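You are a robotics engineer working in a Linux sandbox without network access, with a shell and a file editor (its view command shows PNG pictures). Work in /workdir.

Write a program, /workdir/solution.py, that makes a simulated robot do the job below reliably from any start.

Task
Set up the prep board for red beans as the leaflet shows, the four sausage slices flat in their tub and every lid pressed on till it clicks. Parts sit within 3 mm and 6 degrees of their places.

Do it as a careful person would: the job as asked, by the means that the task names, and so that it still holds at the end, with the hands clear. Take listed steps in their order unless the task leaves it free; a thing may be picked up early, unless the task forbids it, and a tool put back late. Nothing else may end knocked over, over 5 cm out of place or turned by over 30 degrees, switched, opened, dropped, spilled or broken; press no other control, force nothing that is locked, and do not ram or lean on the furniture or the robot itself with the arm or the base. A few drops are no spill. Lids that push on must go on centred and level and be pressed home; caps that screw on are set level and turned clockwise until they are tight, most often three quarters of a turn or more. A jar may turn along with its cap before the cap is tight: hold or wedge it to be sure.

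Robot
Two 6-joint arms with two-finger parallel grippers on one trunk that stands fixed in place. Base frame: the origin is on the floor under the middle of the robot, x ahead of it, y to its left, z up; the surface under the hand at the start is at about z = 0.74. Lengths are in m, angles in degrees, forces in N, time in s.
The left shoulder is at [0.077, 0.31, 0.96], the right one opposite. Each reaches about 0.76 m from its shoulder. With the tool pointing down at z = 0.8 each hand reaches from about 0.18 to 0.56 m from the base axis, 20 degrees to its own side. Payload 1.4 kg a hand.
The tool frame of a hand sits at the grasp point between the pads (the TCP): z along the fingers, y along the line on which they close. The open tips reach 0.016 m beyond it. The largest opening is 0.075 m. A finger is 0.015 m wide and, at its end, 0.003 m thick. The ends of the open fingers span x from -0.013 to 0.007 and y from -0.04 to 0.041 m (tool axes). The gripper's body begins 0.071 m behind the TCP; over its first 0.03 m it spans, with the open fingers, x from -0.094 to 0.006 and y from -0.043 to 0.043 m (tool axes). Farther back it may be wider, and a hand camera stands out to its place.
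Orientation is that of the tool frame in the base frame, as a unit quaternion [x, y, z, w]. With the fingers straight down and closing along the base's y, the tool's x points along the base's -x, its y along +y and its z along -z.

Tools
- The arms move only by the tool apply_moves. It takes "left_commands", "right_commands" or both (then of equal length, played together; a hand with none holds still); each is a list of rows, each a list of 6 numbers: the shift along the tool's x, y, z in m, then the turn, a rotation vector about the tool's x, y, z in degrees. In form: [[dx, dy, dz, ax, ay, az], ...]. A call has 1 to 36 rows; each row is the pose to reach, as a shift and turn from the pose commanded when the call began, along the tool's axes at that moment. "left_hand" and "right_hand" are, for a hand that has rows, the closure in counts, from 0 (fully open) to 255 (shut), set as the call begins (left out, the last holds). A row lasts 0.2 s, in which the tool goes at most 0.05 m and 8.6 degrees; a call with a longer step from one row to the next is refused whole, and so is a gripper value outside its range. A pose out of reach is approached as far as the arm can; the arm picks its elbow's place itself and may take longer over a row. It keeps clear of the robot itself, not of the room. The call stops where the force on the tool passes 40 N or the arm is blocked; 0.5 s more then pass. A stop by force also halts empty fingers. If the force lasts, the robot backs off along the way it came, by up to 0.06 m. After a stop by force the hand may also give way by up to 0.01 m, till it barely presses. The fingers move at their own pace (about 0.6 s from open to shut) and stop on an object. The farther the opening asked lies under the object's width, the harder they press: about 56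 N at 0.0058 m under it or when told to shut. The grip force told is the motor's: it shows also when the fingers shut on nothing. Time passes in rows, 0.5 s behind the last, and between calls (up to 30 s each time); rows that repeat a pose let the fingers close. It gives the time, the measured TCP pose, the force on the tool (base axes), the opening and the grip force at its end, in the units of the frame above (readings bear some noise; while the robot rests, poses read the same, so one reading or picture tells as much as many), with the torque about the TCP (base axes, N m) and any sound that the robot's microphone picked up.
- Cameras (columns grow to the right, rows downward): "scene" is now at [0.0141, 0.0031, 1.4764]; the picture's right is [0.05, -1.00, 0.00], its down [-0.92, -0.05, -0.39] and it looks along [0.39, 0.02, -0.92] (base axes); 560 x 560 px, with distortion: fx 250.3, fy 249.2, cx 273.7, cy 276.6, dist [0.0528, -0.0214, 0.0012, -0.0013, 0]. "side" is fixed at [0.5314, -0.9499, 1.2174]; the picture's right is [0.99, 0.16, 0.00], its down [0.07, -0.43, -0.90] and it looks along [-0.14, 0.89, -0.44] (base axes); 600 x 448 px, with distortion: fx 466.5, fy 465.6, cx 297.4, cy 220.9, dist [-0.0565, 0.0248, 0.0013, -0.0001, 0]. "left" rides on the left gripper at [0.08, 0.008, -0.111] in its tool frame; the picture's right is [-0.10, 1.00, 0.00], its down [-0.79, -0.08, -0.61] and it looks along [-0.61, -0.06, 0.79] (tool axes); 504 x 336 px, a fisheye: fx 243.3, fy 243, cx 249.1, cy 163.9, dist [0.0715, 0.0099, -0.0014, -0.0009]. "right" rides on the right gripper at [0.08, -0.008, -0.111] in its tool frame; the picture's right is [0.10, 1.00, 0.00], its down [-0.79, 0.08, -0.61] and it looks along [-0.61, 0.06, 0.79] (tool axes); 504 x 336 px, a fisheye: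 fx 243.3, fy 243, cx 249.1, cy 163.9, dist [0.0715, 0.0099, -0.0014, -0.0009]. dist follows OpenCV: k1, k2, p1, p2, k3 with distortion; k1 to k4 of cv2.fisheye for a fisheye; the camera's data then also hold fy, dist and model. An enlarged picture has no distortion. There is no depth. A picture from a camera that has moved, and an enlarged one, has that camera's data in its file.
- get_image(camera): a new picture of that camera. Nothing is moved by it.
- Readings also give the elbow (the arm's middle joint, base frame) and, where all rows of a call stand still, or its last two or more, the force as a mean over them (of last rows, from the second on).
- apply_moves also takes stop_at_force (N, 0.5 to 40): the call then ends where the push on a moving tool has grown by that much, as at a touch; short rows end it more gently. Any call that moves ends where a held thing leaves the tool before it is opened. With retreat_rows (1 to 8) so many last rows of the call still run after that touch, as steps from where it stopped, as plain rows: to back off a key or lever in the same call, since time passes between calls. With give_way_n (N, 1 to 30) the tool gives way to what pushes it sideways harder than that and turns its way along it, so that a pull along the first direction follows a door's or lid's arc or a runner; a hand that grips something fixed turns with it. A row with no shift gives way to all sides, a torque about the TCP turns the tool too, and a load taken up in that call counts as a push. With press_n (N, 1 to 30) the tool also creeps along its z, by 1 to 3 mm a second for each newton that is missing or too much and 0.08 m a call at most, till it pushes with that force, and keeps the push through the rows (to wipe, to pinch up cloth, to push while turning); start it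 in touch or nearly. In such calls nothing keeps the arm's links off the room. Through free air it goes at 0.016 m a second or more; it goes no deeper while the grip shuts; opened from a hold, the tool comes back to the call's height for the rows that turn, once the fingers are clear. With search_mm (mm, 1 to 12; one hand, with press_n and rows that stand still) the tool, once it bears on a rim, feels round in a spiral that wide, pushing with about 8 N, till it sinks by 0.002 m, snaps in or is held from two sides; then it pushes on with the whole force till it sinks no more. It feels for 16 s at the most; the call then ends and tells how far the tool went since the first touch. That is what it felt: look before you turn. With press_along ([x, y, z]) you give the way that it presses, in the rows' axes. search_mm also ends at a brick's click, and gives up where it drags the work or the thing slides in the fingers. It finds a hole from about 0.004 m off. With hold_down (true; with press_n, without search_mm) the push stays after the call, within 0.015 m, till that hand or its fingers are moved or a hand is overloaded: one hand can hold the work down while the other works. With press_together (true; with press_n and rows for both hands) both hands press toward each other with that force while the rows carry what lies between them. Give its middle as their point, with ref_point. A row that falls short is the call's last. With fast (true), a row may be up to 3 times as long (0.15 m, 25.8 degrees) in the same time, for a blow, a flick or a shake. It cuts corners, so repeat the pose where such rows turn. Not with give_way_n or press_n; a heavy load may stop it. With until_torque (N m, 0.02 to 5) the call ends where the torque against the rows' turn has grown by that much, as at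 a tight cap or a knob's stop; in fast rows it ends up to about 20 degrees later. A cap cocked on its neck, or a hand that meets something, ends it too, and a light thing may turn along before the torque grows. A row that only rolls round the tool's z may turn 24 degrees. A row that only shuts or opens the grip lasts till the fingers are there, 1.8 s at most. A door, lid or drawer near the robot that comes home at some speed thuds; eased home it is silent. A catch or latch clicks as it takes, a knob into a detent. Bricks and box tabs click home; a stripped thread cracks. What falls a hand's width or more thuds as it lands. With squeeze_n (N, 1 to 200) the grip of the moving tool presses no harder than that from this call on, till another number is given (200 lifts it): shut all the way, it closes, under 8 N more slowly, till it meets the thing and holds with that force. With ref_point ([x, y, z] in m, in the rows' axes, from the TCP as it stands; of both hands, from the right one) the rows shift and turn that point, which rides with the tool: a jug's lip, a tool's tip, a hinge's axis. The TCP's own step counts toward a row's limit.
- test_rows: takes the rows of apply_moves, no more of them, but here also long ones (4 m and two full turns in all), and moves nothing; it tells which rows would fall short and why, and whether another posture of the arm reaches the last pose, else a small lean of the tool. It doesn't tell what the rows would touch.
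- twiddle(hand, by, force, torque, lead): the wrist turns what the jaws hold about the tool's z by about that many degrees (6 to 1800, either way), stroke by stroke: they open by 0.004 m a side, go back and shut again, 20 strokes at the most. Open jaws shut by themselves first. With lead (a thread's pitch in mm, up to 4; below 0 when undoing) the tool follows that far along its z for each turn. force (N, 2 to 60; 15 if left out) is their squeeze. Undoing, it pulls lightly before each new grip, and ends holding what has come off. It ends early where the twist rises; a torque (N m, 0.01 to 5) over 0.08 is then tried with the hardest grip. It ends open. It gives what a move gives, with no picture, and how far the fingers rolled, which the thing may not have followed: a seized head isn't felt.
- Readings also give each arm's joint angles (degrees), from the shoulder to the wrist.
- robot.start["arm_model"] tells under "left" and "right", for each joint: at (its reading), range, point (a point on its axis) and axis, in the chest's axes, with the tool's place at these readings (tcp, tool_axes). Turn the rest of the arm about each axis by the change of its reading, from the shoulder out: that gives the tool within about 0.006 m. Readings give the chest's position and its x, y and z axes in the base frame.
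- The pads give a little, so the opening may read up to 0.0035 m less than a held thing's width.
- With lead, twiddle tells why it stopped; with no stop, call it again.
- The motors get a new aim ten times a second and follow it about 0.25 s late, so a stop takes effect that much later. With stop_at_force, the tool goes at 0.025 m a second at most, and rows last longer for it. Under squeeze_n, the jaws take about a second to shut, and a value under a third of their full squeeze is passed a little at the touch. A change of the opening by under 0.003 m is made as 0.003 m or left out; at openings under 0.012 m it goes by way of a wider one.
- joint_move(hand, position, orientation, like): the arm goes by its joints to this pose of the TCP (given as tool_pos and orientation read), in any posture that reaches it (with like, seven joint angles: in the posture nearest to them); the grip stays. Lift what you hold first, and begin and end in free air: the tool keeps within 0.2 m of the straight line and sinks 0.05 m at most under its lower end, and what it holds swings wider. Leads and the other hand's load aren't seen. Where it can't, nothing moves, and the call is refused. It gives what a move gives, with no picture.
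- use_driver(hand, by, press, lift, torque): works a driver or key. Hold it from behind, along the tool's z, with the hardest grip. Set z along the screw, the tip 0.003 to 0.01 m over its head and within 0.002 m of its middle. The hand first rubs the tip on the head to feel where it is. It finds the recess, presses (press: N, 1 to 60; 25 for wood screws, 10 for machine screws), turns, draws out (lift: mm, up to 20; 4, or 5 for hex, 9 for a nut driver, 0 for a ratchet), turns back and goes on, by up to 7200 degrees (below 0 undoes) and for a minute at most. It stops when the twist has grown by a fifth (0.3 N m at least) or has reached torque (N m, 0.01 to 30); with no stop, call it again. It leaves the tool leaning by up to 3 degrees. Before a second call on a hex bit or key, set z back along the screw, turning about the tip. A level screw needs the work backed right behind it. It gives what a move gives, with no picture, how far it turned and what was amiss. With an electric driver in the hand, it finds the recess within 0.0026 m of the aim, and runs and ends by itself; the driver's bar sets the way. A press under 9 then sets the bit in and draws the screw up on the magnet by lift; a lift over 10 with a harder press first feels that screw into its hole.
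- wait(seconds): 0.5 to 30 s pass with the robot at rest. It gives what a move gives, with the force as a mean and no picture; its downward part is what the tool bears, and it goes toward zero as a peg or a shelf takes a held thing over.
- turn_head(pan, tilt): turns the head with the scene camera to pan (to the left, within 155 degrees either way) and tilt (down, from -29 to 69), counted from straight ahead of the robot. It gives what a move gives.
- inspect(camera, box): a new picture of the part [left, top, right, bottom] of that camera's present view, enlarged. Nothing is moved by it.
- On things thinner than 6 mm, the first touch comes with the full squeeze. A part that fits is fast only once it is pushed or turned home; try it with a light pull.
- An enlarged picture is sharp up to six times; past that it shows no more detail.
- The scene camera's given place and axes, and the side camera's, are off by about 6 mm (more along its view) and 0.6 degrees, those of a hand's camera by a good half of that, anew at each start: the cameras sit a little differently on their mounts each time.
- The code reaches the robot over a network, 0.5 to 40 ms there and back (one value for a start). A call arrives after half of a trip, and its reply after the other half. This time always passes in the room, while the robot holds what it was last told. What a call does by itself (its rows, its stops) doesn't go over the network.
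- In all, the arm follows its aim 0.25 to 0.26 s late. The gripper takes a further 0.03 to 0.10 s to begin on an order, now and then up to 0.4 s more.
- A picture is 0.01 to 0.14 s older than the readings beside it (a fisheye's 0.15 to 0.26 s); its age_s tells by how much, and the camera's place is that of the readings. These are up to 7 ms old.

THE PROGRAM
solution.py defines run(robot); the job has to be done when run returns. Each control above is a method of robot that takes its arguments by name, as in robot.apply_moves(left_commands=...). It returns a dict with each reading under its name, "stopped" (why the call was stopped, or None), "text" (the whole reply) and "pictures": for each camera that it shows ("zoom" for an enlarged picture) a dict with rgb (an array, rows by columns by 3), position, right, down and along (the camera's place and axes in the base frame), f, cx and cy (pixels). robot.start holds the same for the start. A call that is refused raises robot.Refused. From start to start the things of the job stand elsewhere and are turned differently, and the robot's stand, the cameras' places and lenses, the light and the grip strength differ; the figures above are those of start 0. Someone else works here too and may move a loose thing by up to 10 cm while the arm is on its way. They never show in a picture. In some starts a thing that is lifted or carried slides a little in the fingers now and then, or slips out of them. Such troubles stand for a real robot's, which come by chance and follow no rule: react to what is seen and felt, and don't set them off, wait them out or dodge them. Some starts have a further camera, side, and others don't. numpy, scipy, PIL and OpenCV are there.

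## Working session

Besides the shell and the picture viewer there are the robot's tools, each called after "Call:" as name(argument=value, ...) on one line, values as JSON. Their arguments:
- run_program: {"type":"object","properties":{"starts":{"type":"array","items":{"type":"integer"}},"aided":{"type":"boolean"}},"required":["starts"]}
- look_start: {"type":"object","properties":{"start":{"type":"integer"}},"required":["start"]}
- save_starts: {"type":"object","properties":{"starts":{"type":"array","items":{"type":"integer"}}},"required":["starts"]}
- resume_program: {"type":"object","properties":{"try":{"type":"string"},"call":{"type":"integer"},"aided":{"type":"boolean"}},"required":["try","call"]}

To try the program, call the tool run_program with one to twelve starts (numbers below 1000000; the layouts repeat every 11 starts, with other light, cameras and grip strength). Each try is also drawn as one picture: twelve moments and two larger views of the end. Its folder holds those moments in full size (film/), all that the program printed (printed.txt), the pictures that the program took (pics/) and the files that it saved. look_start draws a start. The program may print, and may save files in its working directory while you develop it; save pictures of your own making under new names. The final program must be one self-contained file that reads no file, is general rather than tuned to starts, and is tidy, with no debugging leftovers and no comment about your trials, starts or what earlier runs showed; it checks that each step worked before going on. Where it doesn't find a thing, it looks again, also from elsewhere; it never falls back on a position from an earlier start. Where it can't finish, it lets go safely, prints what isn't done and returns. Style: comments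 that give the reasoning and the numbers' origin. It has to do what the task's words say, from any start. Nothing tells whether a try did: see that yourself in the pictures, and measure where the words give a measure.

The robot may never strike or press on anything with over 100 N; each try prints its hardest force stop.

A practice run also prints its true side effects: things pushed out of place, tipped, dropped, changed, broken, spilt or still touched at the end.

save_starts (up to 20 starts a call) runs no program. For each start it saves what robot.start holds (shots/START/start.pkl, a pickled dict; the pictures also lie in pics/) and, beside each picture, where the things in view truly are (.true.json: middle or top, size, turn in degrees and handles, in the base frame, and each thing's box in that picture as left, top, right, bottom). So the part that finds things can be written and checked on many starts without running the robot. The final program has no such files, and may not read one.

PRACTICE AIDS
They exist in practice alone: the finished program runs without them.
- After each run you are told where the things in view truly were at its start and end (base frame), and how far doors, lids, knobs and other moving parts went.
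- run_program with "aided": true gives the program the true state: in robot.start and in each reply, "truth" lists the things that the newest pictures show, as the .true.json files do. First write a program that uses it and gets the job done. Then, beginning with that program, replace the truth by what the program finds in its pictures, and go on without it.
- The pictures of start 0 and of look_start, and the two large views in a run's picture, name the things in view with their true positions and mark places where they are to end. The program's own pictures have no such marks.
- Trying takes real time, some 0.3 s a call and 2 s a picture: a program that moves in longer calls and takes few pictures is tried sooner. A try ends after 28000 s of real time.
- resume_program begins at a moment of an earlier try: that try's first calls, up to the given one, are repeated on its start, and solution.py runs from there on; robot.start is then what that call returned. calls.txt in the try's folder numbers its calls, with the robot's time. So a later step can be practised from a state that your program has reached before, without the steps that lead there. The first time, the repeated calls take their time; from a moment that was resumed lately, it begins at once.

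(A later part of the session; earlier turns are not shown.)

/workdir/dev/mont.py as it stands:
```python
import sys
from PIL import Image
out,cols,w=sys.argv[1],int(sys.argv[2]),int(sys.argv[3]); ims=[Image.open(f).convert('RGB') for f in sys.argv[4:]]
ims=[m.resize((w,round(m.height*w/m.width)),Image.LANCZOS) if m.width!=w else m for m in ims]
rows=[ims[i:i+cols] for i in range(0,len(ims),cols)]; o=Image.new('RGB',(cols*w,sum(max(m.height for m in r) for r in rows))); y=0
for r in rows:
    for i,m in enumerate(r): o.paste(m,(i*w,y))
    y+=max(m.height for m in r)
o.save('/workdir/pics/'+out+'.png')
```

View /workdir/runs/013_start7/film.png

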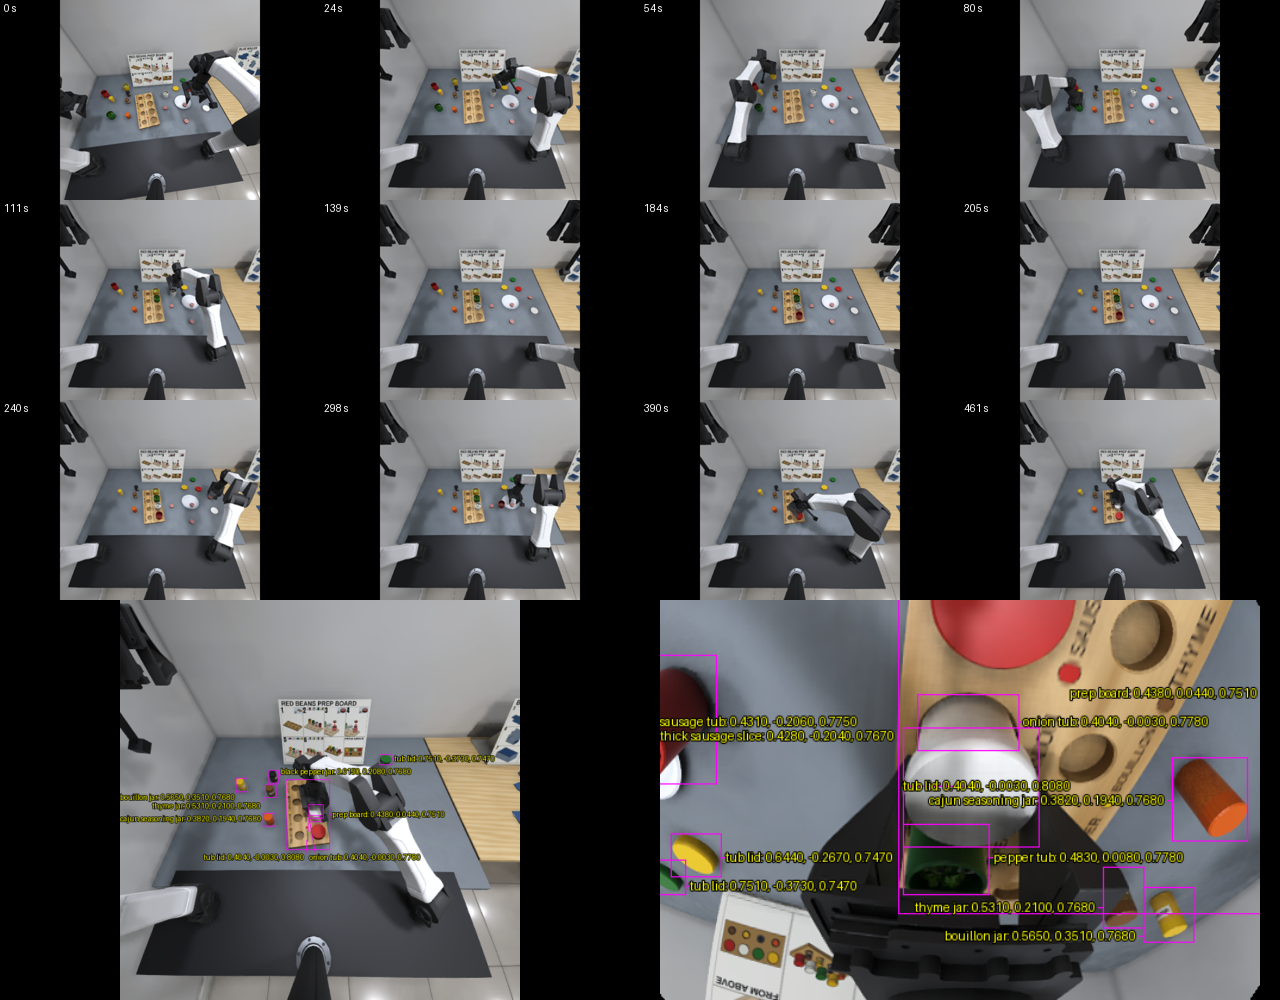

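```bash
cd /workdir; grep -v ' send n' runs/013_start7/log.txt | cut -c1-200 | sed -n 13,200p
```

```text
[27]   view (0.84, 907) corr [-0.3, 4.6, 1.3, 0.2, -0.4, 0.0] {'white tub': 0.46}
[27] TAKE yellow tub left tilt 42 bite 2 rel -10 at [0.6841 0.2329 0.74  ] r=0.628 cost 1.0
[29]   view (0.8, 135) corr [-0.7, 0.1, -0.2, -0.0, -0.3, 0.1] {'yellow tub': 0.82}
[29]    target yellow tub | est-true [2.9, 3.4, -0.0] tilt 0
[31]   view (0.8, 106) corr [0.2, -0.4, -1.9, -0.1, -0.1, -0.0] {'yellow tub': 0.77}
[31]    target yellow tub | est-true [2.6, 3.7, -0.0] tilt 0
[36] SEAT left tilt 42 bite 2 rel 0 at [0.5469 0.0179 0.748 ] r=0.563 cost 2.1
[39]   view (0.87, 499) corr [-1.3, 0.7, -1.0, 0.5, 0.4, -0.5] {}
[39]   held yellow tub 1.0 change [-0.7, -0.2, 0.1, -0.2, 0.7, 0.2] lean 2.2 foot [0.542  0.0197 0.8242] | est-true [1.7, -0.9, 0.2] tilt 1
[41]   view (0.89, 256) corr [1.1, -0.2, -0.4, -0.1, 0.1, -0.0] {}
[41]   held yellow tub 0.95 change [-0.0, 0.2, -0.6, -0.1, -0.2, 0.1] lean 0.6 foot [0.5447 0.0184 0.7712] | est-true [1.7, -0.7, -0.8] tilt 1
[45] TAKE green tub left tilt 0 bite 0 rel 0 at [0.3844 0.3334 0.74  ] r=0.326 cost 0.1
[48]   view (0.85, 546) corr [-0.1, 0.8, 2.9, -0.5, 0.1, 0.1] {'green tub': 0.81}
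[48]    target green tub | est-true [-2.1, 2.1, -0.0] tilt 0
[50]   view (0.81, 154) corr [-0.5, -0.3, -0.1, 0.1, -0.1, 0.0] {'green tub': 0.75}
[50]    target green tub | est-true [-2.0, 1.4, -0.0] tilt 0
[53] SEAT left tilt 0 bite 0 rel -110 at [0.4676 0.0075 0.748 ] r=0.502 cost 0.8
[56]   view (0.87, 713) corr [0.8, -2.8, -1.7, 0.0, -0.2, -0.2] {}
[56]   held green tub 0.81 change [0.1, -0.1, 1.2, -0.0, 1.0, 0.0] lean 1.2 foot [0.4683 0.0038 0.8301] | est-true [-1.2, -1.4, -3.9] tilt 1
[58]   view (0.89, 255) corr [0.8, -1.0, 0.3, -0.1, 0.0, -0.1] {}
[58]   held green tub 0.51 change [-0.1, 0.2, -0.4, -0.0, -0.1, 0.0] lean 0.3 foot [0.4681 0.0068 0.773 ] | est-true [-1.5, -1.0, -4.0] tilt 1
[61] TAKE white tub right tilt 24 bite 1 rel 0 at [ 0.5479 -0.148   0.74  ] r=0.511 cost 0.3
[65]   view (0.8, 657) corr [0.6, -2.0, -0.6, 0.2, 0.0, -0.1] {'yellow tub': 0.49, 'white tub': 0.9}
[65]    target white tub | est-true [1.8, 0.3, -0.0] tilt 0
[67]   view (0.87, 203) corr [0.0, -0.4, 0.0, -0.1, 0.2, 0.1] {'white tub': 0.86}
[67]    target white tub | est-true [1.2, 0.1, -0.0] tilt 0
[70] SEAT right tilt 24 bite 1 rel -10 at [ 0.3897 -0.0036  0.748 ] r=0.443 cost 0.9
[73]   view (0.86, 343) corr [-0.1, 0.2, -1.3, -0.0, -0.1, 0.1] {}
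[73]   held white tub 0.81 change [0.6, -0.5, -1.9, 0.0, -0.5, -0.0] lean 0.1 foot [ 0.3877 -0.0038  0.8319] | est-true [-0.3, -1.5, 0.9] tilt 1
[75]   view (0.87, 303) corr [0.3, 0.3, 0.5, -0.1, 0.0, -0.1] {}
[75]   held white tub 0.68 change [-0.0, 0.2, 0.1, 0.2, 0.3, -0.1] lean 0.7 foot [ 0.389  -0.0031  0.7732] | est-true [-0.0, -0.4, 0.2] tilt 1
[80] TAKE red tub left tilt 29 bite 1 rel 0 at [0.6227 0.4291 0.74  ] r=0.577 cost 0.5
[84]   view (0.88, 113) corr [-0.1, 0.6, -0.1, -0.3, -0.4, -0.0] {'red tub': 0.94}
[84]    target red tub | est-true [-1.8, 5.5, -0.0] tilt 0
[86]   view (0.97, 121) corr [-0.2, 1.1, -2.3, -0.1, -0.2, -0.0] {'red tub': 0.97}
[86]    target red tub | est-true [-2.4, 3.7, -0.0] tilt 0
[89] SEAT left tilt 29 bite 1 rel 10 at [ 0.3111 -0.013   0.748 ] r=0.401 cost 1.3
[92]   view (0.86, 715) corr [1.7, 2.1, -2.2, -0.1, -0.1, -0.1] {}
[92]   held red tub 0.93 change [-2.4, -0.5, -0.3, -0.1, -0.1, 0.1] lean 0.3 foot [ 0.313  -0.0115  0.8298] | est-true [3.3, -3.5, -3.2] tilt 1
[94]   view (0.86, 525) corr [1.0, -0.6, 1.1, 0.2, 0.1, 0.1] {}
[94]   held red tub 0.82 change [-0.1, 0.2, -0.2, 0.0, -0.0, -0.0] lean 0.2 foot [ 0.3104 -0.0116  0.772 ] | est-true [2.9, -2.9, -2.0] tilt 1
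[98] TAKE sausage slice right tilt 10 bite 1 rel -10 at [ 0.5066 -0.4874  0.74  ] r=0.484 cost 0.1
[102]   view (0.59, 183) corr [10.5, -3.1, 15.2, -0.9, -2.5, -0.6] {'sausage slice': 0.31}
[102]    target sausage slice | est-true [3.0, 0.9, -0.0] tilt 0
[107] SURVEY 17 missing []
[107] TAKE sausage slice right tilt 10 bite 1 rel -10 at [ 0.5066 -0.4874  0.74  ] r=0.484 cost 0.1
[109]   view None corr [-4.6, -1.5, -1.7, -0.6, 0.4, 0.6] 
[109]    target sausage slice | est-true [3.0, 0.9, -0.0] tilt 0
[114] SURVEY 17 missing []
[114] TAKE sausage slice right tilt 10 bite 1 rel -10 at [ 0.5066 -0.4874  0.74  ] r=0.484 cost 0.1
[116]   view None corr [-6.3, -0.5, -4.8, -0.5, 0.8, 0.5] 
[116]    target sausage slice | est-true [3.0, 0.9, -0.0] tilt 0
[121] SURVEY 17 missing []
[121] TAKE sausage slice right tilt 10 bite 1 rel -10 at [ 0.5066 -0.4874  0.74  ] r=0.484 cost 0.1
[123]   view None corr [-6.5, 0.9, -7.0, -0.5, 1.6, 0.5] 
[123]    target sausage slice | est-true [3.0, 0.9, -0.0] tilt 0
[128] SURVEY 17 missing []
[128] TAKE sausage slice right tilt 10 bite 1 rel -10 at [ 0.5066 -0.4874  0.74  ] r=0.484 cost 0.1
[130]   view (0.63, 200) corr [-5.0, 1.6, -8.3, -0.1, 2.4, 0.7] {'sausage slice': 0.05}
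[130]    target sausage slice | est-true [3.0, 0.9, -0.0] tilt 0
[136] SURVEY 17 missing []
[136] TAKE sausage slice right tilt 10 bite 1 rel -10 at [ 0.5066 -0.4874  0.74  ] r=0.484 cost 0.1
[138]   view (0.87, 277) corr [0.2, 0.3, -2.0, 0.4, 0.1, -0.1] {'sausage slice': 0.97}
[138]    target sausage slice | est-true [7.3, -4.5, -0.0] tilt 0
[140]   view (0.86, 142) corr [0.7, -0.1, -5.9, 0.4, 0.2, 0.1] {'sausage slice': 0.81}
[140]    target sausage slice | est-true [8.7, -5.1, -0.0] tilt 0
[142]   view (0.88, 146) corr [0.9, -0.1, -1.5, 0.1, 0.1, -0.0] {'sausage slice': 0.85}
[142]    target sausage slice | est-true [8.8, -5.0, -0.0] tilt 0
[146] FILL_IN right tilt 10 bite 1 rel -20 at [ 0.3095 -0.013   0.805 ] r=0.380 cost 0.3
[149]   view (0.84, 448) corr [0.0, 2.4, 1.2, -0.4, -0.1, 0.2] {}
[149]   held sausage slice 0.65 change [0.7, -0.1, 0.4, -0.1, -0.2, 0.0] lean 0.5 foot [ 0.3101 -0.0126  0.8317] | est-true [1.1, 0.2, -0.3] tilt 1
[151]   view (0.86, 345) corr [-0.2, 0.2, -0.1, -0.1, -0.0, -0.0] {}
[151]   held sausage slice 0.6 change [-0.3, 0.2, -0.0, 0.1, 0.3, -0.0] lean 0.4 foot [ 0.311  -0.0142  0.8198] | est-true [1.7, 0.9, -1.2] tilt 1
[155] TAKE sausage slice right tilt 0 bite 0 rel 50 at [ 0.2748 -0.2771  0.74  ] r=0.216 cost 0.2
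[158]   view (0.86, 277) corr [0.2, 1.2, -0.6, 0.1, -0.0, 0.2] {'sausage slice': 0.96}
[158]    target sausage slice | est-true [2.9, -2.2, -0.0] tilt 0
[160]   view (0.85, 77) corr [-0.0, 0.1, -0.7, -0.1, -0.0, -0.0] {'sausage slice': 0.89}
[160]    target sausage slice | est-true [3.2, -2.0, -0.0] tilt 0
[163] FILL_IN right tilt 0 bite 0 rel -30 at [ 0.3097 -0.0129  0.8047] r=0.381 cost 0.3
[166]   view (0.86, 453) corr [-0.9, 1.6, 0.3, -0.2, -0.2, 0.2] {}
[166]   held sausage slice 0.67 change [-0.4, -0.0, -0.5, -0.0, -0.3, -0.0] lean 0.6 foot [ 0.309  -0.011   0.8327] | est-true [1.7, 1.0, -1.3] tilt 0
[168]   view (0.83, 324) corr [-0.0, 0.5, 0.2, -0.1, 0.1, -0.0] {}
[168]   held sausage slice 0.54 change [-0.2, 0.1, 0.0, 0.0, 0.3, 0.0] lean 0.4 foot [ 0.3101 -0.0138  0.8202] | est-true [1.3, 0.7, -1.8] tilt 1
[171] TAKE sausage slice right tilt 0 bite 0 rel 0 at [ 0.428  -0.3074  0.744 ] r=0.368 cost 0.0
[174]   view (0.74, 414) corr [-0.7, -1.0, -3.6, 0.4, 0.1, -0.0] {'white plate': 0.9, 'sausage slice': 0.69}
[174]    target sausage slice | est-true [1.4, -0.4, -0.0] tilt 0
[176]   view (0.83, 71) corr [0.2, -0.3, -0.1, 0.0, 0.1, 0.0] {'white plate': 0.82, 'sausage slice': 0.83}
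[176]    target sausage slice | est-true [1.1, -0.1, -0.0] tilt 0
[179] FILL_IN right tilt 0 bite 0 rel -30 at [ 0.3104 -0.0137  0.8047] r=0.380 cost 0.3
[182]   view (0.76, 398) corr [-0.4, 1.3, 0.1, -0.2, -0.2, 0.3] {'red tub': 0.05}
[182]   held sausage slice 0.5 change [0.3, 0.1, 0.9, 0.0, 0.3, 0.0] lean 0.2 foot [ 0.3107 -0.0117  0.829 ] | est-true [1.0, 0.2, -1.0] tilt 0
[184]   view (0.69, 248) corr [0.5, 0.2, -0.1, 0.0, 0.1, 0.1] {'red tub': 0.05}
[184]   held sausage slice 0.53 change [-0.2, 0.1, -0.0, 0.0, 0.2, 0.0] lean 0.3 foot [ 0.3115 -0.0128  0.819 ] | est-true [1.1, -0.3, -1.0] tilt 0
[187] TAKE sausage slice right tilt 0 bite 0 rel -20 at [ 0.4168 -0.1257  0.74  ] r=0.397 cost 0.1
[190]   view (0.85, 853) corr [-0.4, -0.9, -0.7, 0.0, -0.1, -0.2] {'red tub': 0.07, 'sausage slice': 1.0}
[190]    target sausage slice | est-true [0.7, -0.6, -0.0] tilt 0
[192]   view (0.8, 138) corr [0.5, 0.0, 0.5, -0.1, 0.3, 0.0] {'sausage slice': 0.86}
[192]    target sausage slice | est-true [0.2, -1.0, -0.0] tilt 0
[195] FILL_IN right tilt 0 bite 0 rel -30 at [ 0.3104 -0.0137  0.8047] r=0.380 cost 0.3
[198]   view (0.73, 329) corr [0.2, 1.5, -0.2, -0.0, -0.1, 0.2] {'red tub': 0.08}
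[198]   held sausage slice 0.47 change [-1.2, -0.1, -0.2, -0.0, 0.6, 0.0] lean 0.9 foot [ 0.3121 -0.0128  0.8296] | est-true [0.8, -0.4, -0.4] tilt 0
[200]   view (0.7, 224) corr [0.2, -0.1, -0.2, 0.1, 0.0, 0.0] {'red tub': 0.05}
[200]   held sausage slice 0.43 change [-0.2, 0.1, -0.1, -0.0, 0.2, -0.0] lean 0.8 foot [ 0.3103 -0.0148  0.8166] | est-true [0.6, -0.2, -0.4] tilt 0
[205] TAKE red lid right tilt 29 bite 1 rel 10 at [ 0.611  -0.4059  0.74  ] r=0.561 cost 0.5
[208]   view (0.86, 198) corr [-0.9, -0.3, -1.6, -0.1, 0.8, -0.0] {'red lid': 0.83}
[208]    target red lid | est-true [-121.1, -31.8, -0.0] tilt 0
[210]   view (0.84, 156) corr [0.9, 0.0, -1.2, 0.0, 0.2, -0.0] {'red lid': 0.69}
[210]    target red lid | est-true [-121.8, -31.3, -0.0] tilt 0
[216]   view (0.77, 425) corr [-0.8, -0.6, -1.0, 0.2, -0.4, -0.0] {'red tub': 0.04}
[216]   held red lid 0.57 change [-0.9, -0.1, 0.2, 0.0, -1.0, -0.0] lean 1.1 foot [ 0.3109 -0.0122  0.831 ] | est-true [-316.6, 255.9, 91.0] tilt 0
[218]   view (0.77, 436) corr [0.5, -0.2, 0.1, -0.0, 0.0, -0.0] {}
[218]   held red lid 0.5 change [-0.2, 0.1, -0.2, 0.0, -0.2, -0.0] lean 0.3 foot [ 0.3093 -0.0137  0.8174] | est-true [-317.4, 255.0, 77.4] tilt 0
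[220]    depth -2.0
[221]    depth 0.7
[222]    depth 2.8
[223]    depth 5.1
[224]    depth 7.8
[225]    depth 10.3
[226]    depth 11.6
[227]    depth 13.9
[228]    depth 15.2
[229]    depth 17.6
[230]    depth 19.1
[231]    depth 21.4
[232]    depth 22.8
[233]    depth 24.9
[234]    depth 27.8
[235]    depth 30.0
[236]    depth 31.5
[237]    depth 33.2
[238]    depth 35.4
[239]    depth 37.0
[240]   view (0.8, 286) corr [-0.1, 1.4, 0.0, 0.0, 0.1, 0.1] {}
[240]   held red lid 0.21 change [0.0, 0.0, 0.0, 0.0, 0.0, 0.0] lean 0.1 foot [ 0.3116 -0.0128  0.7706] | est-true [-315.1, 256.6, 30.6] tilt 0
[245]   view (0.76, 615) corr [0.3, -1.2, -0.5, -0.1, -0.1, -0.2] {'red tub': 0.09, 'red lid': 0.16}
[245] lid foot rel. rim [3.0, 1.2, -36.3] 0.0 | est-true [-313.8, 256.0, 31.4] tilt 0
[245] TAKE white lid right tilt 10 bite 1 rel -10 at [ 0.3719 -0.4812  0.74  ] r=0.361 cost 0.1
[247]   view (0.75, 193) corr [-0.8, 0.5, -0.7, 0.1, 0.3, 0.1] {'white lid': 0.4}
[247]    target white lid | est-true [2.9, -0.1, -0.0] tilt 0
[252] SURVEY 17 missing []
[252] TAKE white lid right tilt 10 bite 1 rel -10 at [ 0.3719 -0.4812  0.74  ] r=0.361 cost 0.1
[254]   view (0.8, 206) corr [-0.5, 0.6, 0.2, 0.0, 0.0, -0.0] {'white lid': 0.57}
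[254]    target white lid | est-true [5.3, -2.2, -0.0] tilt 0
[256]   view None corr [0.3, -0.3, 0.2, -0.0, 0.0, 0.0] 
[256]    target white lid | est-true [-37.4, 54.0, -0.0] tilt 0
[262] SURVEY 17 missing []
[262] TAKE white lid right tilt 10 bite 1 rel 0 at [ 0.4133 -0.5365  0.74  ] r=0.425 cost 0.1
[264]   view (0.76, 162) corr [-0.7, 0.2, -0.9, 0.1, 0.0, -0.1] {'white lid': 0.56}
[264]    target white lid | est-true [5.3, -1.5, -0.0] tilt 0
[266]   view (0.86, 63) corr [0.7, -0.9, -2.4, 0.3, 0.1, 0.0] {'white lid': 0.86}
[266]    target white lid | est-true [4.6, 0.1, -0.0] tilt 0
[272]   view (0.83, 569) corr [-0.0, 1.5, -0.2, -0.1, 0.0, 0.2] {'red lid': 0.0}
[272]   held white lid 0.67 change [1.1, -0.5, -0.1, 0.0, -5.8, -0.0] lean 6.0 foot [ 0.3912 -0.001   0.8313] | est-true [-0.8, -0.0, -0.8] tilt 0
[274]   view (0.72, 251) corr [0.0, 0.4, 0.0, -0.2, 0.0, -0.1] {'red tub': 0.33, 'red lid': 0.0}
[274]   held white lid 0.62 change [-0.0, 0.2, -0.1, -0.0, -0.3, 0.0] lean 0.6 foot [ 0.3924 -0.0024  0.818 ] | est-true [-1.1, -0.4, -1.0] tilt 5
[276]    depth -0.1
[277]    depth 0.4
[278]    depth 3.5
[279]    depth 4.4
[280]    depth 5.6
[281]    depth 7.1
[282]    depth 7.7
[283]    depth 8.0
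[284]    depth 8.9
[285]    depth 10.1
[286]    depth 12.3
[287]    depth 13.1
[288]    depth 16.6
[289]    depth 17.1
[290]    depth 18.4
[291]    depth 19.5
[292]    depth 27.2
[293]    depth 27.5
[294]    depth 28.0
[295]    depth 28.7
[296]   view (0.61, 129) corr [1.2, 0.0, 2.1, 0.1, 0.2, -0.1] {'red lid': 0.0}
[296]   held white lid 0.1 change [0.0, 0.0, 0.0, 0.0, 0.0, 0.0] lean 0.9 foot [ 0.3878 -0.0017  0.7812] | est-true [-0.6, -0.0, -19.8] tilt 0
```

```bash
cd /workdir; awk -F'[][]' '($2>=150 && $2<=180) || ($2>=274 && $2<=296)' runs/013_start7/log.txt | grep 'send' | cut -c1-260; cd dev; python3 mont.py m1 4 480 ../runs/013_start7/v{0102,0109,0151,0168,0174,0218,0247,0256,0272,0274,0296,0058}.jpg
```

```text
[150]   r send n=1 t=253.3 {'pace': 0.01, 'rest': 2} op=None z=0.8413 err=[1.4, -1.5, 1.0, -0.1, 0.1, 0.2] F=[0.0, 0.0, 0.4] w=0.0363 g=3.4 
[152]   r send n=1 t=255.2 {'pace': 0.003, 'rest': 2} op=None z=0.8352 err=[1.4, -1.0, 1.8, -0.3, 0.1, 0.2] F=[-0.6, -0.6, 0.3] w=0.0363 g=3.0 
[153]   r send n=1 t=256.3 {'pace': 0.003, 'rest': 2} op=None z=0.8344 err=[1.3, -0.4, 1.7, -0.3, 0.3, 0.2] F=[-0.3, 0.0, 1.0] w=0.0363 g=2.7 
[154]   r send n=1 t=257.5 {'pace': 0.01, 'rest': 2} op=None z=0.8264 err=[1.5, -0.2, 1.6, -0.2, 0.3, 0.1] F=[0.3, 0.1, -0.6] w=0.0363 g=3.0 
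[155]   r send n=0 t=259.0 {'rest': 4} op=0.047 z=0.8268 err=[1.2, 0.8, 2.0, -0.1, 0.3, 0.2] F=[0.2, -0.2, 2.0] w=0.0474 g=0.1 
[156]   r send n=5 t=262.3 {'pace': 0.035, 'rest': 0} op=None z=0.8449 err=[0.8, 0.7, -2.6, -0.2, 0.1, 0.1] F=[0.3, 0.0, -1.3] w=0.0474 g=0.0 
[157]   r send n=10 t=265.2 {'pace': 0.035, 'rest': 2} op=0.055999999999999994 z=0.8460 err=[-1.2, 0.9, -1.9, 0.0, 0.1, -0.3] F=[2.0, 0.1, 0.2] w=0.0562 g=0.1 
[159]   r send n=1 t=267.9 {'pace': 0.01, 'rest': 2} op=None z=0.7802 err=[-0.2, -0.1, 0.2, 0.1, 0.1, -0.2] F=[0.3, 0.2, 0.6] w=0.0562 g=0.1 
[161]   r send n=1 t=269.2 {'pace': 0.01, 'rest': 2} op=None z=0.7728 err=[0.2, -0.5, 0.9, 0.1, 0.1, 0.0] F=[0.4, -0.1, 0.0] w=0.0562 g=0.0 
[162]   r send n=1 t=270.8 {'pace': 0.005, 'rest': 2, 'stop_at_force': 8} op=None z=0.7609 err=[-0.1, -0.2, 1.0, 0.2, 0.1, 0.1] F=[0.8, -0.2, -0.2] w=0.0562 g=0.1 
[163]   r send n=0 t=274.1 {'rest': 7, 'squeeze_n': 4} op=0 z=0.7602 err=[0.5, -0.2, 0.3, 0.2, 0.1, 0.2] F=[0.8, -0.8, 0.5] w=0.0359 g=3.4 
[164]   r send n=5 t=275.9 {'pace': 0.035, 'rest': 0} op=None z=0.8494 err=[0.1, 0.4, -2.0, -0.0, 0.0, -0.1] F=[0.5, -0.3, -0.6] w=0.0359 g=3.9 
[165]   r send n=10 t=278.8 {'pace': 0.035, 'rest': 2} op=None z=0.8521 err=[-0.6, 0.4, -0.1, 0.2, -0.0, 0.5] F=[-2.3, -1.1, 0.2] w=0.0359 g=3.4 
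[167]   r send n=1 t=280.5 {'pace': 0.01, 'rest': 2} op=None z=0.8399 err=[-0.0, -0.2, 1.5, -0.1, -0.1, 0.1] F=[-0.3, -0.6, -0.3] w=0.0359 g=3.4 
[169]   r send n=1 t=282.3 {'pace': 0.003, 'rest': 2} op=None z=0.8325 err=[0.6, 0.2, 1.1, -0.3, 0.2, 0.1] F=[0.2, 0.6, -0.6] w=0.0359 g=3.7 
[170]   r send n=1 t=283.4 {'pace': 0.01, 'rest': 2} op=None z=0.8257 err=[0.7, -0.1, 1.5, -0.3, 0.2, 0.1] F=[-1.2, 0.3, -0.2] w=0.0359 g=3.7 
[171]   r send n=0 t=289.6 {'rest': 4} op=0.047 z=0.8252 err=[-0.3, -0.4, 0.9, 0.1, 0.1, -0.0] F=[-0.4, -0.7, 0.1] w=0.0411 g=0.2 
[172]   r send n=5 t=292.8 {'pace': 0.035, 'rest': 0} op=None z=0.8446 err=[0.7, -0.1, -2.4, -0.0, 0.1, 0.0] F=[-0.2, 0.6, -1.1] w=0.0411 g=0.0 
[173]   r send n=10 t=295.7 {'pace': 0.035, 'rest': 2} op=0.055999999999999994 z=0.8491 err=[-0.6, 0.6, 1.2, -0.0, 0.1, -0.3] F=[-0.3, 0.8, -0.3] w=0.0562 g=0.0 
[175]   r send n=1 t=298.3 {'pace': 0.01, 'rest': 2} op=None z=0.7864 err=[-0.3, 0.4, 2.5, 0.0, 0.3, -0.0] F=[-0.6, 0.2, 1.3] w=0.0562 g=0.1 
[177]   r send n=1 t=299.7 {'pace': 0.01, 'rest': 2} op=None z=0.7775 err=[0.1, -0.1, 3.0, 0.1, 0.2, 0.0] F=[0.2, 0.1, 0.5] w=0.0562 g=0.0 
[178]   r send n=1 t=301.2 {'pace': 0.005, 'rest': 2, 'stop_at_force': 8} op=None z=0.7649 err=[0.8, -0.5, 2.9, 0.1, 0.2, 0.0] F=[-0.6, 0.3, 0.8] w=0.0562 g=0.0 
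[179]   r send n=0 t=304.3 {'rest': 7, 'squeeze_n': 4} op=0 z=0.7641 err=[0.7, -0.9, 2.1, 0.1, 0.2, -0.1] F=[0.5, 0.3, 0.0] w=0.0355 g=5.3 
[180]   r send n=5 t=306.1 {'pace': 0.035, 'rest': 0} op=None z=0.8472 err=[0.5, -0.1, -2.3, 0.1, 0.1, -0.1] F=[-0.6, -0.3, -0.9] w=0.0355 g=5.5 
[275]   r send n=1 t=441.0 {'pace': 0.003, 'rest': 2} op=None z=0.8309 err=[1.2, 0.3, 0.3, -0.0, -0.2, -0.1] F=[-1.5, -1.5, -0.2] w=0.0588 g=9.6 
[276]   r send n=1 t=442.1 {'pace': 0.003} op=None z=0.8267 err=[1.4, -0.4, 0.3, -0.2, -0.1, -0.2] F=[-2.4, -1.3, 0.4] w=0.0588 g=10.5 
[277]   r send n=1 t=443.1 {'pace': 0.003} op=None z=0.8262 err=[1.7, 0.0, 1.8, -0.2, -0.2, -0.1] F=[-0.3, 0.0, 0.8] w=0.0588 g=10.4 
[278]   r send n=1 t=444.0 {'pace': 0.003} op=None z=0.8231 err=[0.7, 0.5, 0.7, 0.1, -0.1, -0.0] F=[-1.4, -0.2, 0.3] w=0.0588 g=10.0 
[279]   r send n=1 t=445.0 {'pace': 0.003} op=None z=0.8222 err=[0.4, 0.6, 1.8, 0.1, -0.1, -0.1] F=[-0.4, 0.5, 1.9] w=0.0588 g=10.8 
[280]   r send n=1 t=445.9 {'pace': 0.003} op=None z=0.8210 err=[-0.5, 0.5, 2.6, 0.2, 0.0, -0.0] F=[0.7, 0.0, 3.8] w=0.0588 g=10.3 
[281]   r send n=1 t=446.8 {'pace': 0.003} op=None z=0.8195 err=[-0.5, 0.3, 3.1, 0.1, 0.2, -0.2] F=[-0.6, 0.5, 2.4] w=0.0588 g=10.3 
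[282]   r send n=1 t=447.8 {'pace': 0.003} op=None z=0.8189 err=[-0.9, 0.4, 4.5, 0.0, 0.3, 0.1] F=[2.2, 1.2, 6.4] w=0.0588 g=10.4 
[283]   r send n=1 t=448.7 {'pace': 0.003} op=None z=0.8185 err=[-1.0, 0.6, 6.2, 0.0, 0.4, 0.1] F=[-1.3, -0.5, 6.3] w=0.0588 g=10.3 
[284]   r send n=1 t=449.6 {'pace': 0.003} op=None z=0.8176 err=[-1.4, 0.5, 7.3, 0.0, 0.4, 0.1] F=[0.6, 0.1, 8.7] w=0.0588 g=10.3 
[285]   r send n=1 t=450.6 {'pace': 0.003} op=None z=0.8165 err=[-1.6, 0.3, 8.1, 0.1, 0.4, 0.1] F=[2.0, 0.4, 11.7] w=0.0588 g=9.4 
[286]   r send n=1 t=451.5 {'pace': 0.003} op=None z=0.8143 err=[-1.8, 0.1, 7.9, 0.3, 0.3, -0.1] F=[1.0, 1.3, 11.5] w=0.0588 g=10.0 
[287]   r send n=1 t=452.5 {'pace': 0.003} op=None z=0.8135 err=[-1.9, 0.3, 9.1, 0.2, 0.4, 0.1] F=[-0.9, -1.7, 12.1] w=0.0588 g=9.5 
[288]   r send n=1 t=453.4 {'pace': 0.003} op=None z=0.8100 err=[-1.4, 0.0, 7.6, 0.2, 0.5, -0.1] F=[-1.0, -0.9, 8.9] w=0.0588 g=9.6 
[289]   r send n=1 t=454.3 {'pace': 0.003} op=None z=0.8095 err=[-1.7, 0.1, 9.1, 0.4, 0.4, -0.1] F=[2.0, 0.5, 14.6] w=0.0588 g=9.5 
[290]   r send n=1 t=455.3 {'pace': 0.003} op=None z=0.8082 err=[-2.6, 1.2, 9.8, 0.4, 0.4, 0.1] F=[1.2, -1.1, 16.1] w=0.0588 g=10.7 
[291]   r send n=1 t=456.2 {'pace': 0.003} op=None z=0.8071 err=[-2.7, 1.0, 10.7, 0.5, 0.4, 0.1] F=[0.5, 0.1, 16.6] w=0.0592 g=10.5 
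[292]   r send n=1 t=457.7 {'pace': 0.003} op=None z=0.7994 err=[-2.1, 1.3, 5.0, 0.5, 0.4, 0.1] F=[-1.2, -1.2, 7.0] w=0.0581 g=13.2 
[293]   r send n=1 t=458.6 {'pace': 0.003} op=None z=0.7991 err=[-2.2, 1.2, 6.7, 0.3, 0.5, 0.1] F=[-0.7, -0.9, 8.5] w=0.0581 g=13.0 
[294]   r send n=1 t=459.6 {'pace': 0.003} op=None z=0.7986 err=[-2.0, 0.7, 8.2, 0.3, 0.5, -0.1] F=[-2.1, -1.2, 10.7] w=0.0581 g=12.6 
[295]   r send n=1 t=460.5 {'pace': 0.003} op=None z=0.7979 err=[-2.5, 1.1, 9.5, 0.5, 0.5, 0.1] F=[0.9, 0.9, 13.5] w=0.0581 g=12.0 
```

View /workdir/pics/m1.png

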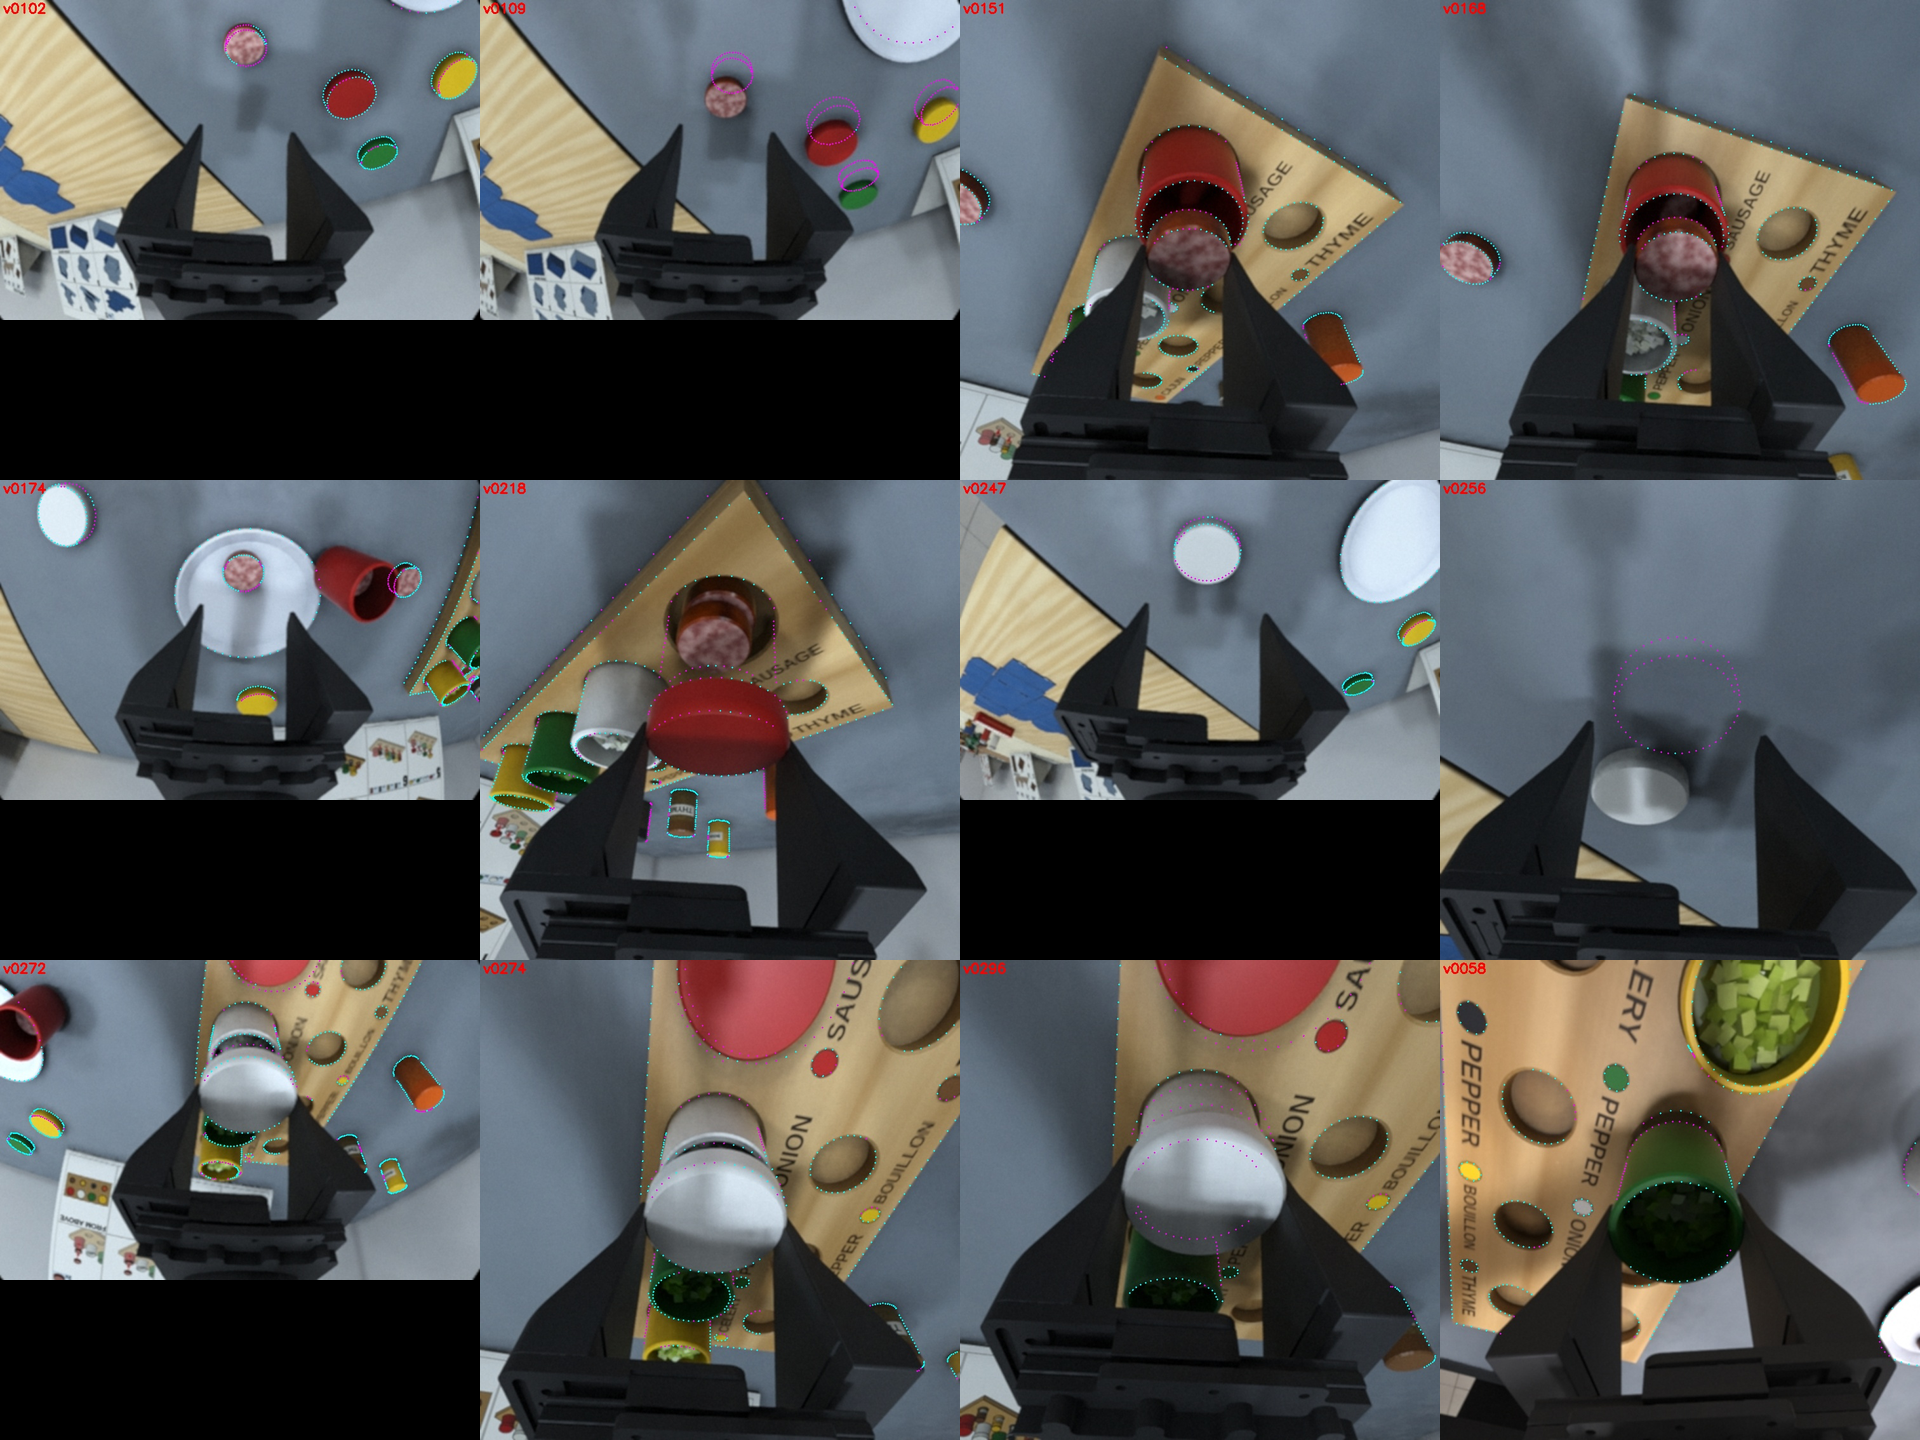

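```bash
cd /workdir; cat > solution.py <<'E'
import numpy as np
from scipy.spatial.transform import Rotation
def run(robot):
    st=robot.start
    R=Rotation.from_quat(st['right_orientation']).as_matrix()
    dn=R.T@np.array([0,0,-1.])
    def show(tag,r):
        extra=[l for l in r['text'].split('\n') if l.split(':')[0].strip() not in r and not l.startswith(('truth','head'))]
        print(tag,r['time'],r['right_tool_pos'],r['right_contact_force'],r['right_width'],r['right_grip_force'],r['stopped'],extra,[k for k in r if k not in st])
    def truth():
        r=robot.get_image(camera='right')
        print([(t['name'],t['centre'],t.get('tilt'),{k:v for k,v in t.items() if k not in('name','centre','tilt','size','yaw','box')}) for t in r['truth'] if t['name'] in('tub lid','onion tub') and abs(t['centre'][1])<.03])
    def go(d,n=2,**k): return robot.apply_moves(right_commands=[[*(dn*d),0,0,0]]*n,**k)
    truth()
    show('sq',go(0,4,squeeze_n=200,right_hand=255))
    for i in range(14):
        r=go(.002); show(i,r)
        if i%4==3: truth()
        if r['right_contact_force'][2]>33 or r['stopped']: break
    truth()
    print(r['text'][-600:] if 'truth' not in r['text'] else [l for l in r['text'].split('\n') if not l.startswith(('left','right','truth'))])
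E
```

```text
(no output)
```

Call:
resume_program(try="013_start7", call=281, aided=true)

```text
start 7: the program ran to its end; ended at 461 s after 20 calls; force stops 0; side effects: pb onion lid is still touched; picture: runs/014_start7/film.png
truly, at the start (base frame, m): prep board middle [0.438, 0.044, 0.751], turned -172.0 degrees; celery tub middle [0.696, 0.233, 0.77], turned -139.0 degrees; pepper tub middle [0.4, 0.33, 0.77], turned 59.0 degrees; onion tub middle [0.563, -0.146, 0.77], turned 4.0 degrees; sausage tub middle [0.634, 0.423, 0.77], turned -8.0 degrees; cajun seasoning jar middle [0.382, 0.194, 0.768], turned 164.0 degrees; black pepper jar middle [0.615, 0.208, 0.768], turned 22.0 degrees; bouillon jar middle [0.565, 0.351, 0.768], turned 18.0 degrees; thyme jar middle [0.531, 0.21, 0.768], turned -24.0 degrees; thick sausage slice middle [0.523, -0.488, 0.746], turned 78.0 degrees; thick sausage slice middle [0.29, -0.276, 0.746], turned -121.0 degrees; thick sausage slice middle [0.442, -0.305, 0.75], turned -135.0 degrees; thick sausage slice middle [0.431, -0.125, 0.746], turned 170.0 degrees; tub lid middle [0.644, -0.267, 0.747], turned -14.0 degrees; tub lid middle [0.751, -0.373, 0.747], turned -35.0 degrees; tub lid middle [0.387, -0.481, 0.747], turned 43.0 degrees
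truly, at the end (base frame, m): prep board middle [0.438, 0.044, 0.751], turned -172.0 degrees; celery tub middle [0.562, 0.019, 0.778], turned -153.0 degrees; pepper tub middle [0.483, 0.008, 0.778], turned -92.0 degrees; onion tub middle [0.404, -0.004, 0.778], turned 19.0 degrees; sausage tub middle [0.431, -0.206, 0.775], turned -98.0 degrees; cajun seasoning jar middle [0.382, 0.194, 0.768], turned 164.0 degrees; black pepper jar middle [0.615, 0.208, 0.768], turned 22.0 degrees; bouillon jar middle [0.565, 0.351, 0.768], turned 18.0 degrees; thyme jar middle [0.531, 0.21, 0.768], turned -24.0 degrees; thick sausage slice middle [0.43, -0.206, 0.754], turned 143.0 degrees; thick sausage slice middle [0.428, -0.204, 0.767], turned -175.0 degrees; thick sausage slice middle [0.325, -0.015, 0.754], turned -116.0 degrees; thick sausage slice middle [0.329, -0.013, 0.767], turned -172.0 degrees; tub lid middle [0.644, -0.267, 0.747], turned -14.0 degrees; tub lid middle [0.751, -0.373, 0.747], turned -35.0 degrees; tub lid middle [0.405, -0.004, 0.807], turned 90.0 degrees
[('onion tub', [0.405, -0.003, 0.778], 0, {'foot_top_z': [0.748, 0.808]}), ('tub lid', [0.405, -0.003, 0.809], 2, {'foot_top_z': [0.801, 0.817]})]
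sq 448.2 [0.4119, -0.0075, 0.8189] [1.2, 0.8, 5.9] 0.0588 53.9 None [] ['left_mean force', 'right_mean force']
0 449.2 [0.4115, -0.0077, 0.8184] [2.0, 0.8, 8.5] 0.0588 53.3 None [] []
1 450.1 [0.4114, -0.0075, 0.818] [-0.1, 0.7, 8.7] 0.0588 54.2 None [] []
2 451.0 [0.4119, -0.0083, 0.8176] [1.9, 1.6, 10.7] 0.0588 54.0 None [] []
3 452.0 [0.4116, -0.0084, 0.8171] [1.7, 1.1, 14.2] 0.0588 53.7 None [] []
[('onion tub', [0.405, -0.003, 0.778], 0, {'foot_top_z': [0.748, 0.808]}), ('tub lid', [0.405, -0.003, 0.808], 1, {'foot_top_z': [0.8, 0.816]})]
4 452.9 [0.4112, -0.0082, 0.8167] [0.6, 0.0, 15.9] 0.0588 53.9 None [] []
5 453.9 [0.4115, -0.0087, 0.8159] [0.8, 0.8, 17.1] 0.0588 53.7 None [] ['heard']
6 454.8 [0.4116, -0.0092, 0.8155] [0.6, 1.0, 20.5] 0.0588 53.5 None [] []
7 455.8 [0.4112, -0.009, 0.8151] [1.0, 1.7, 22.6] 0.0588 53.7 None [] []
[('onion tub', [0.405, -0.004, 0.778], 1, {'foot_top_z': [0.748, 0.808]}), ('tub lid', [0.405, -0.004, 0.807], 1, {'foot_top_z': [0.799, 0.815]})]
8 456.7 [0.41, -0.009, 0.8141] [0.0, 0.1, 24.8] 0.0588 53.9 None [] []
9 457.6 [0.4098, -0.0096, 0.8134] [-0.4, -0.4, 26.4] 0.0585 53.7 None [] []
10 458.6 [0.4095, -0.0106, 0.8127] [0.9, 1.3, 28.3] 0.0585 53.9 None [] []
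11 459.5 [0.4091, -0.0104, 0.8123] [0.4, 0.7, 29.3] 0.0585 53.8 None [] []
[('onion tub', [0.405, -0.004, 0.778], 1, {'foot_top_z': [0.748, 0.808]}), ('tub lid', [0.405, -0.004, 0.807], 1, {'foot_top_z': [0.799, 0.815]})]
12 460.5 [0.409, -0.0107, 0.8113] [0.0, 0.4, 30.2] 0.0585 53.7 None [] []
13 461.4 [0.4085, -0.0113, 0.8096] [0.4, 1.0, 30.5] 0.0585 54.0 None [] []
[('onion tub', [0.404, -0.004, 0.778], 1, {'foot_top_z': [0.748, 0.808]}), ('tub lid', [0.405, -0.004, 0.807], 1, {'foot_top_z': [0.799, 0.815]})]
 angles: [-0.1, -12.7, 0.0, 71.9, 39.3, 91.3, 3.4]
left_elbow: [0.0221, 0.2999, 1.2181]
right_tool_pos: [0.4085, -0.0113, 0.8096]
right_orientation: [-0.102, 0.995, -0.008, 0.01]
right_contact_force: [0.4, 1.0, 30.5]
right_ft_torque: [-0.48, -0.18, 0.02]
right_width: 0.0585
right_grip_force: 54.0
right_joint angles: [37.7, 57.5, 0.0, 58.0, 64.0, 91.4, 26.0]
right_elbow: [0.252, -0.152, 1.1021]
right joints allow a turn about the tool's z of: [90.0, -150.0]
chest position: [-0.0003, -0.0001, 0.96]
chest axes: [[1.0, 0.0, 0.0004], [0.0, 1.0, 0.0], [-0.0004, 0.0, 1.0]]
head pan, tilt: [0.1, 57.9]
```

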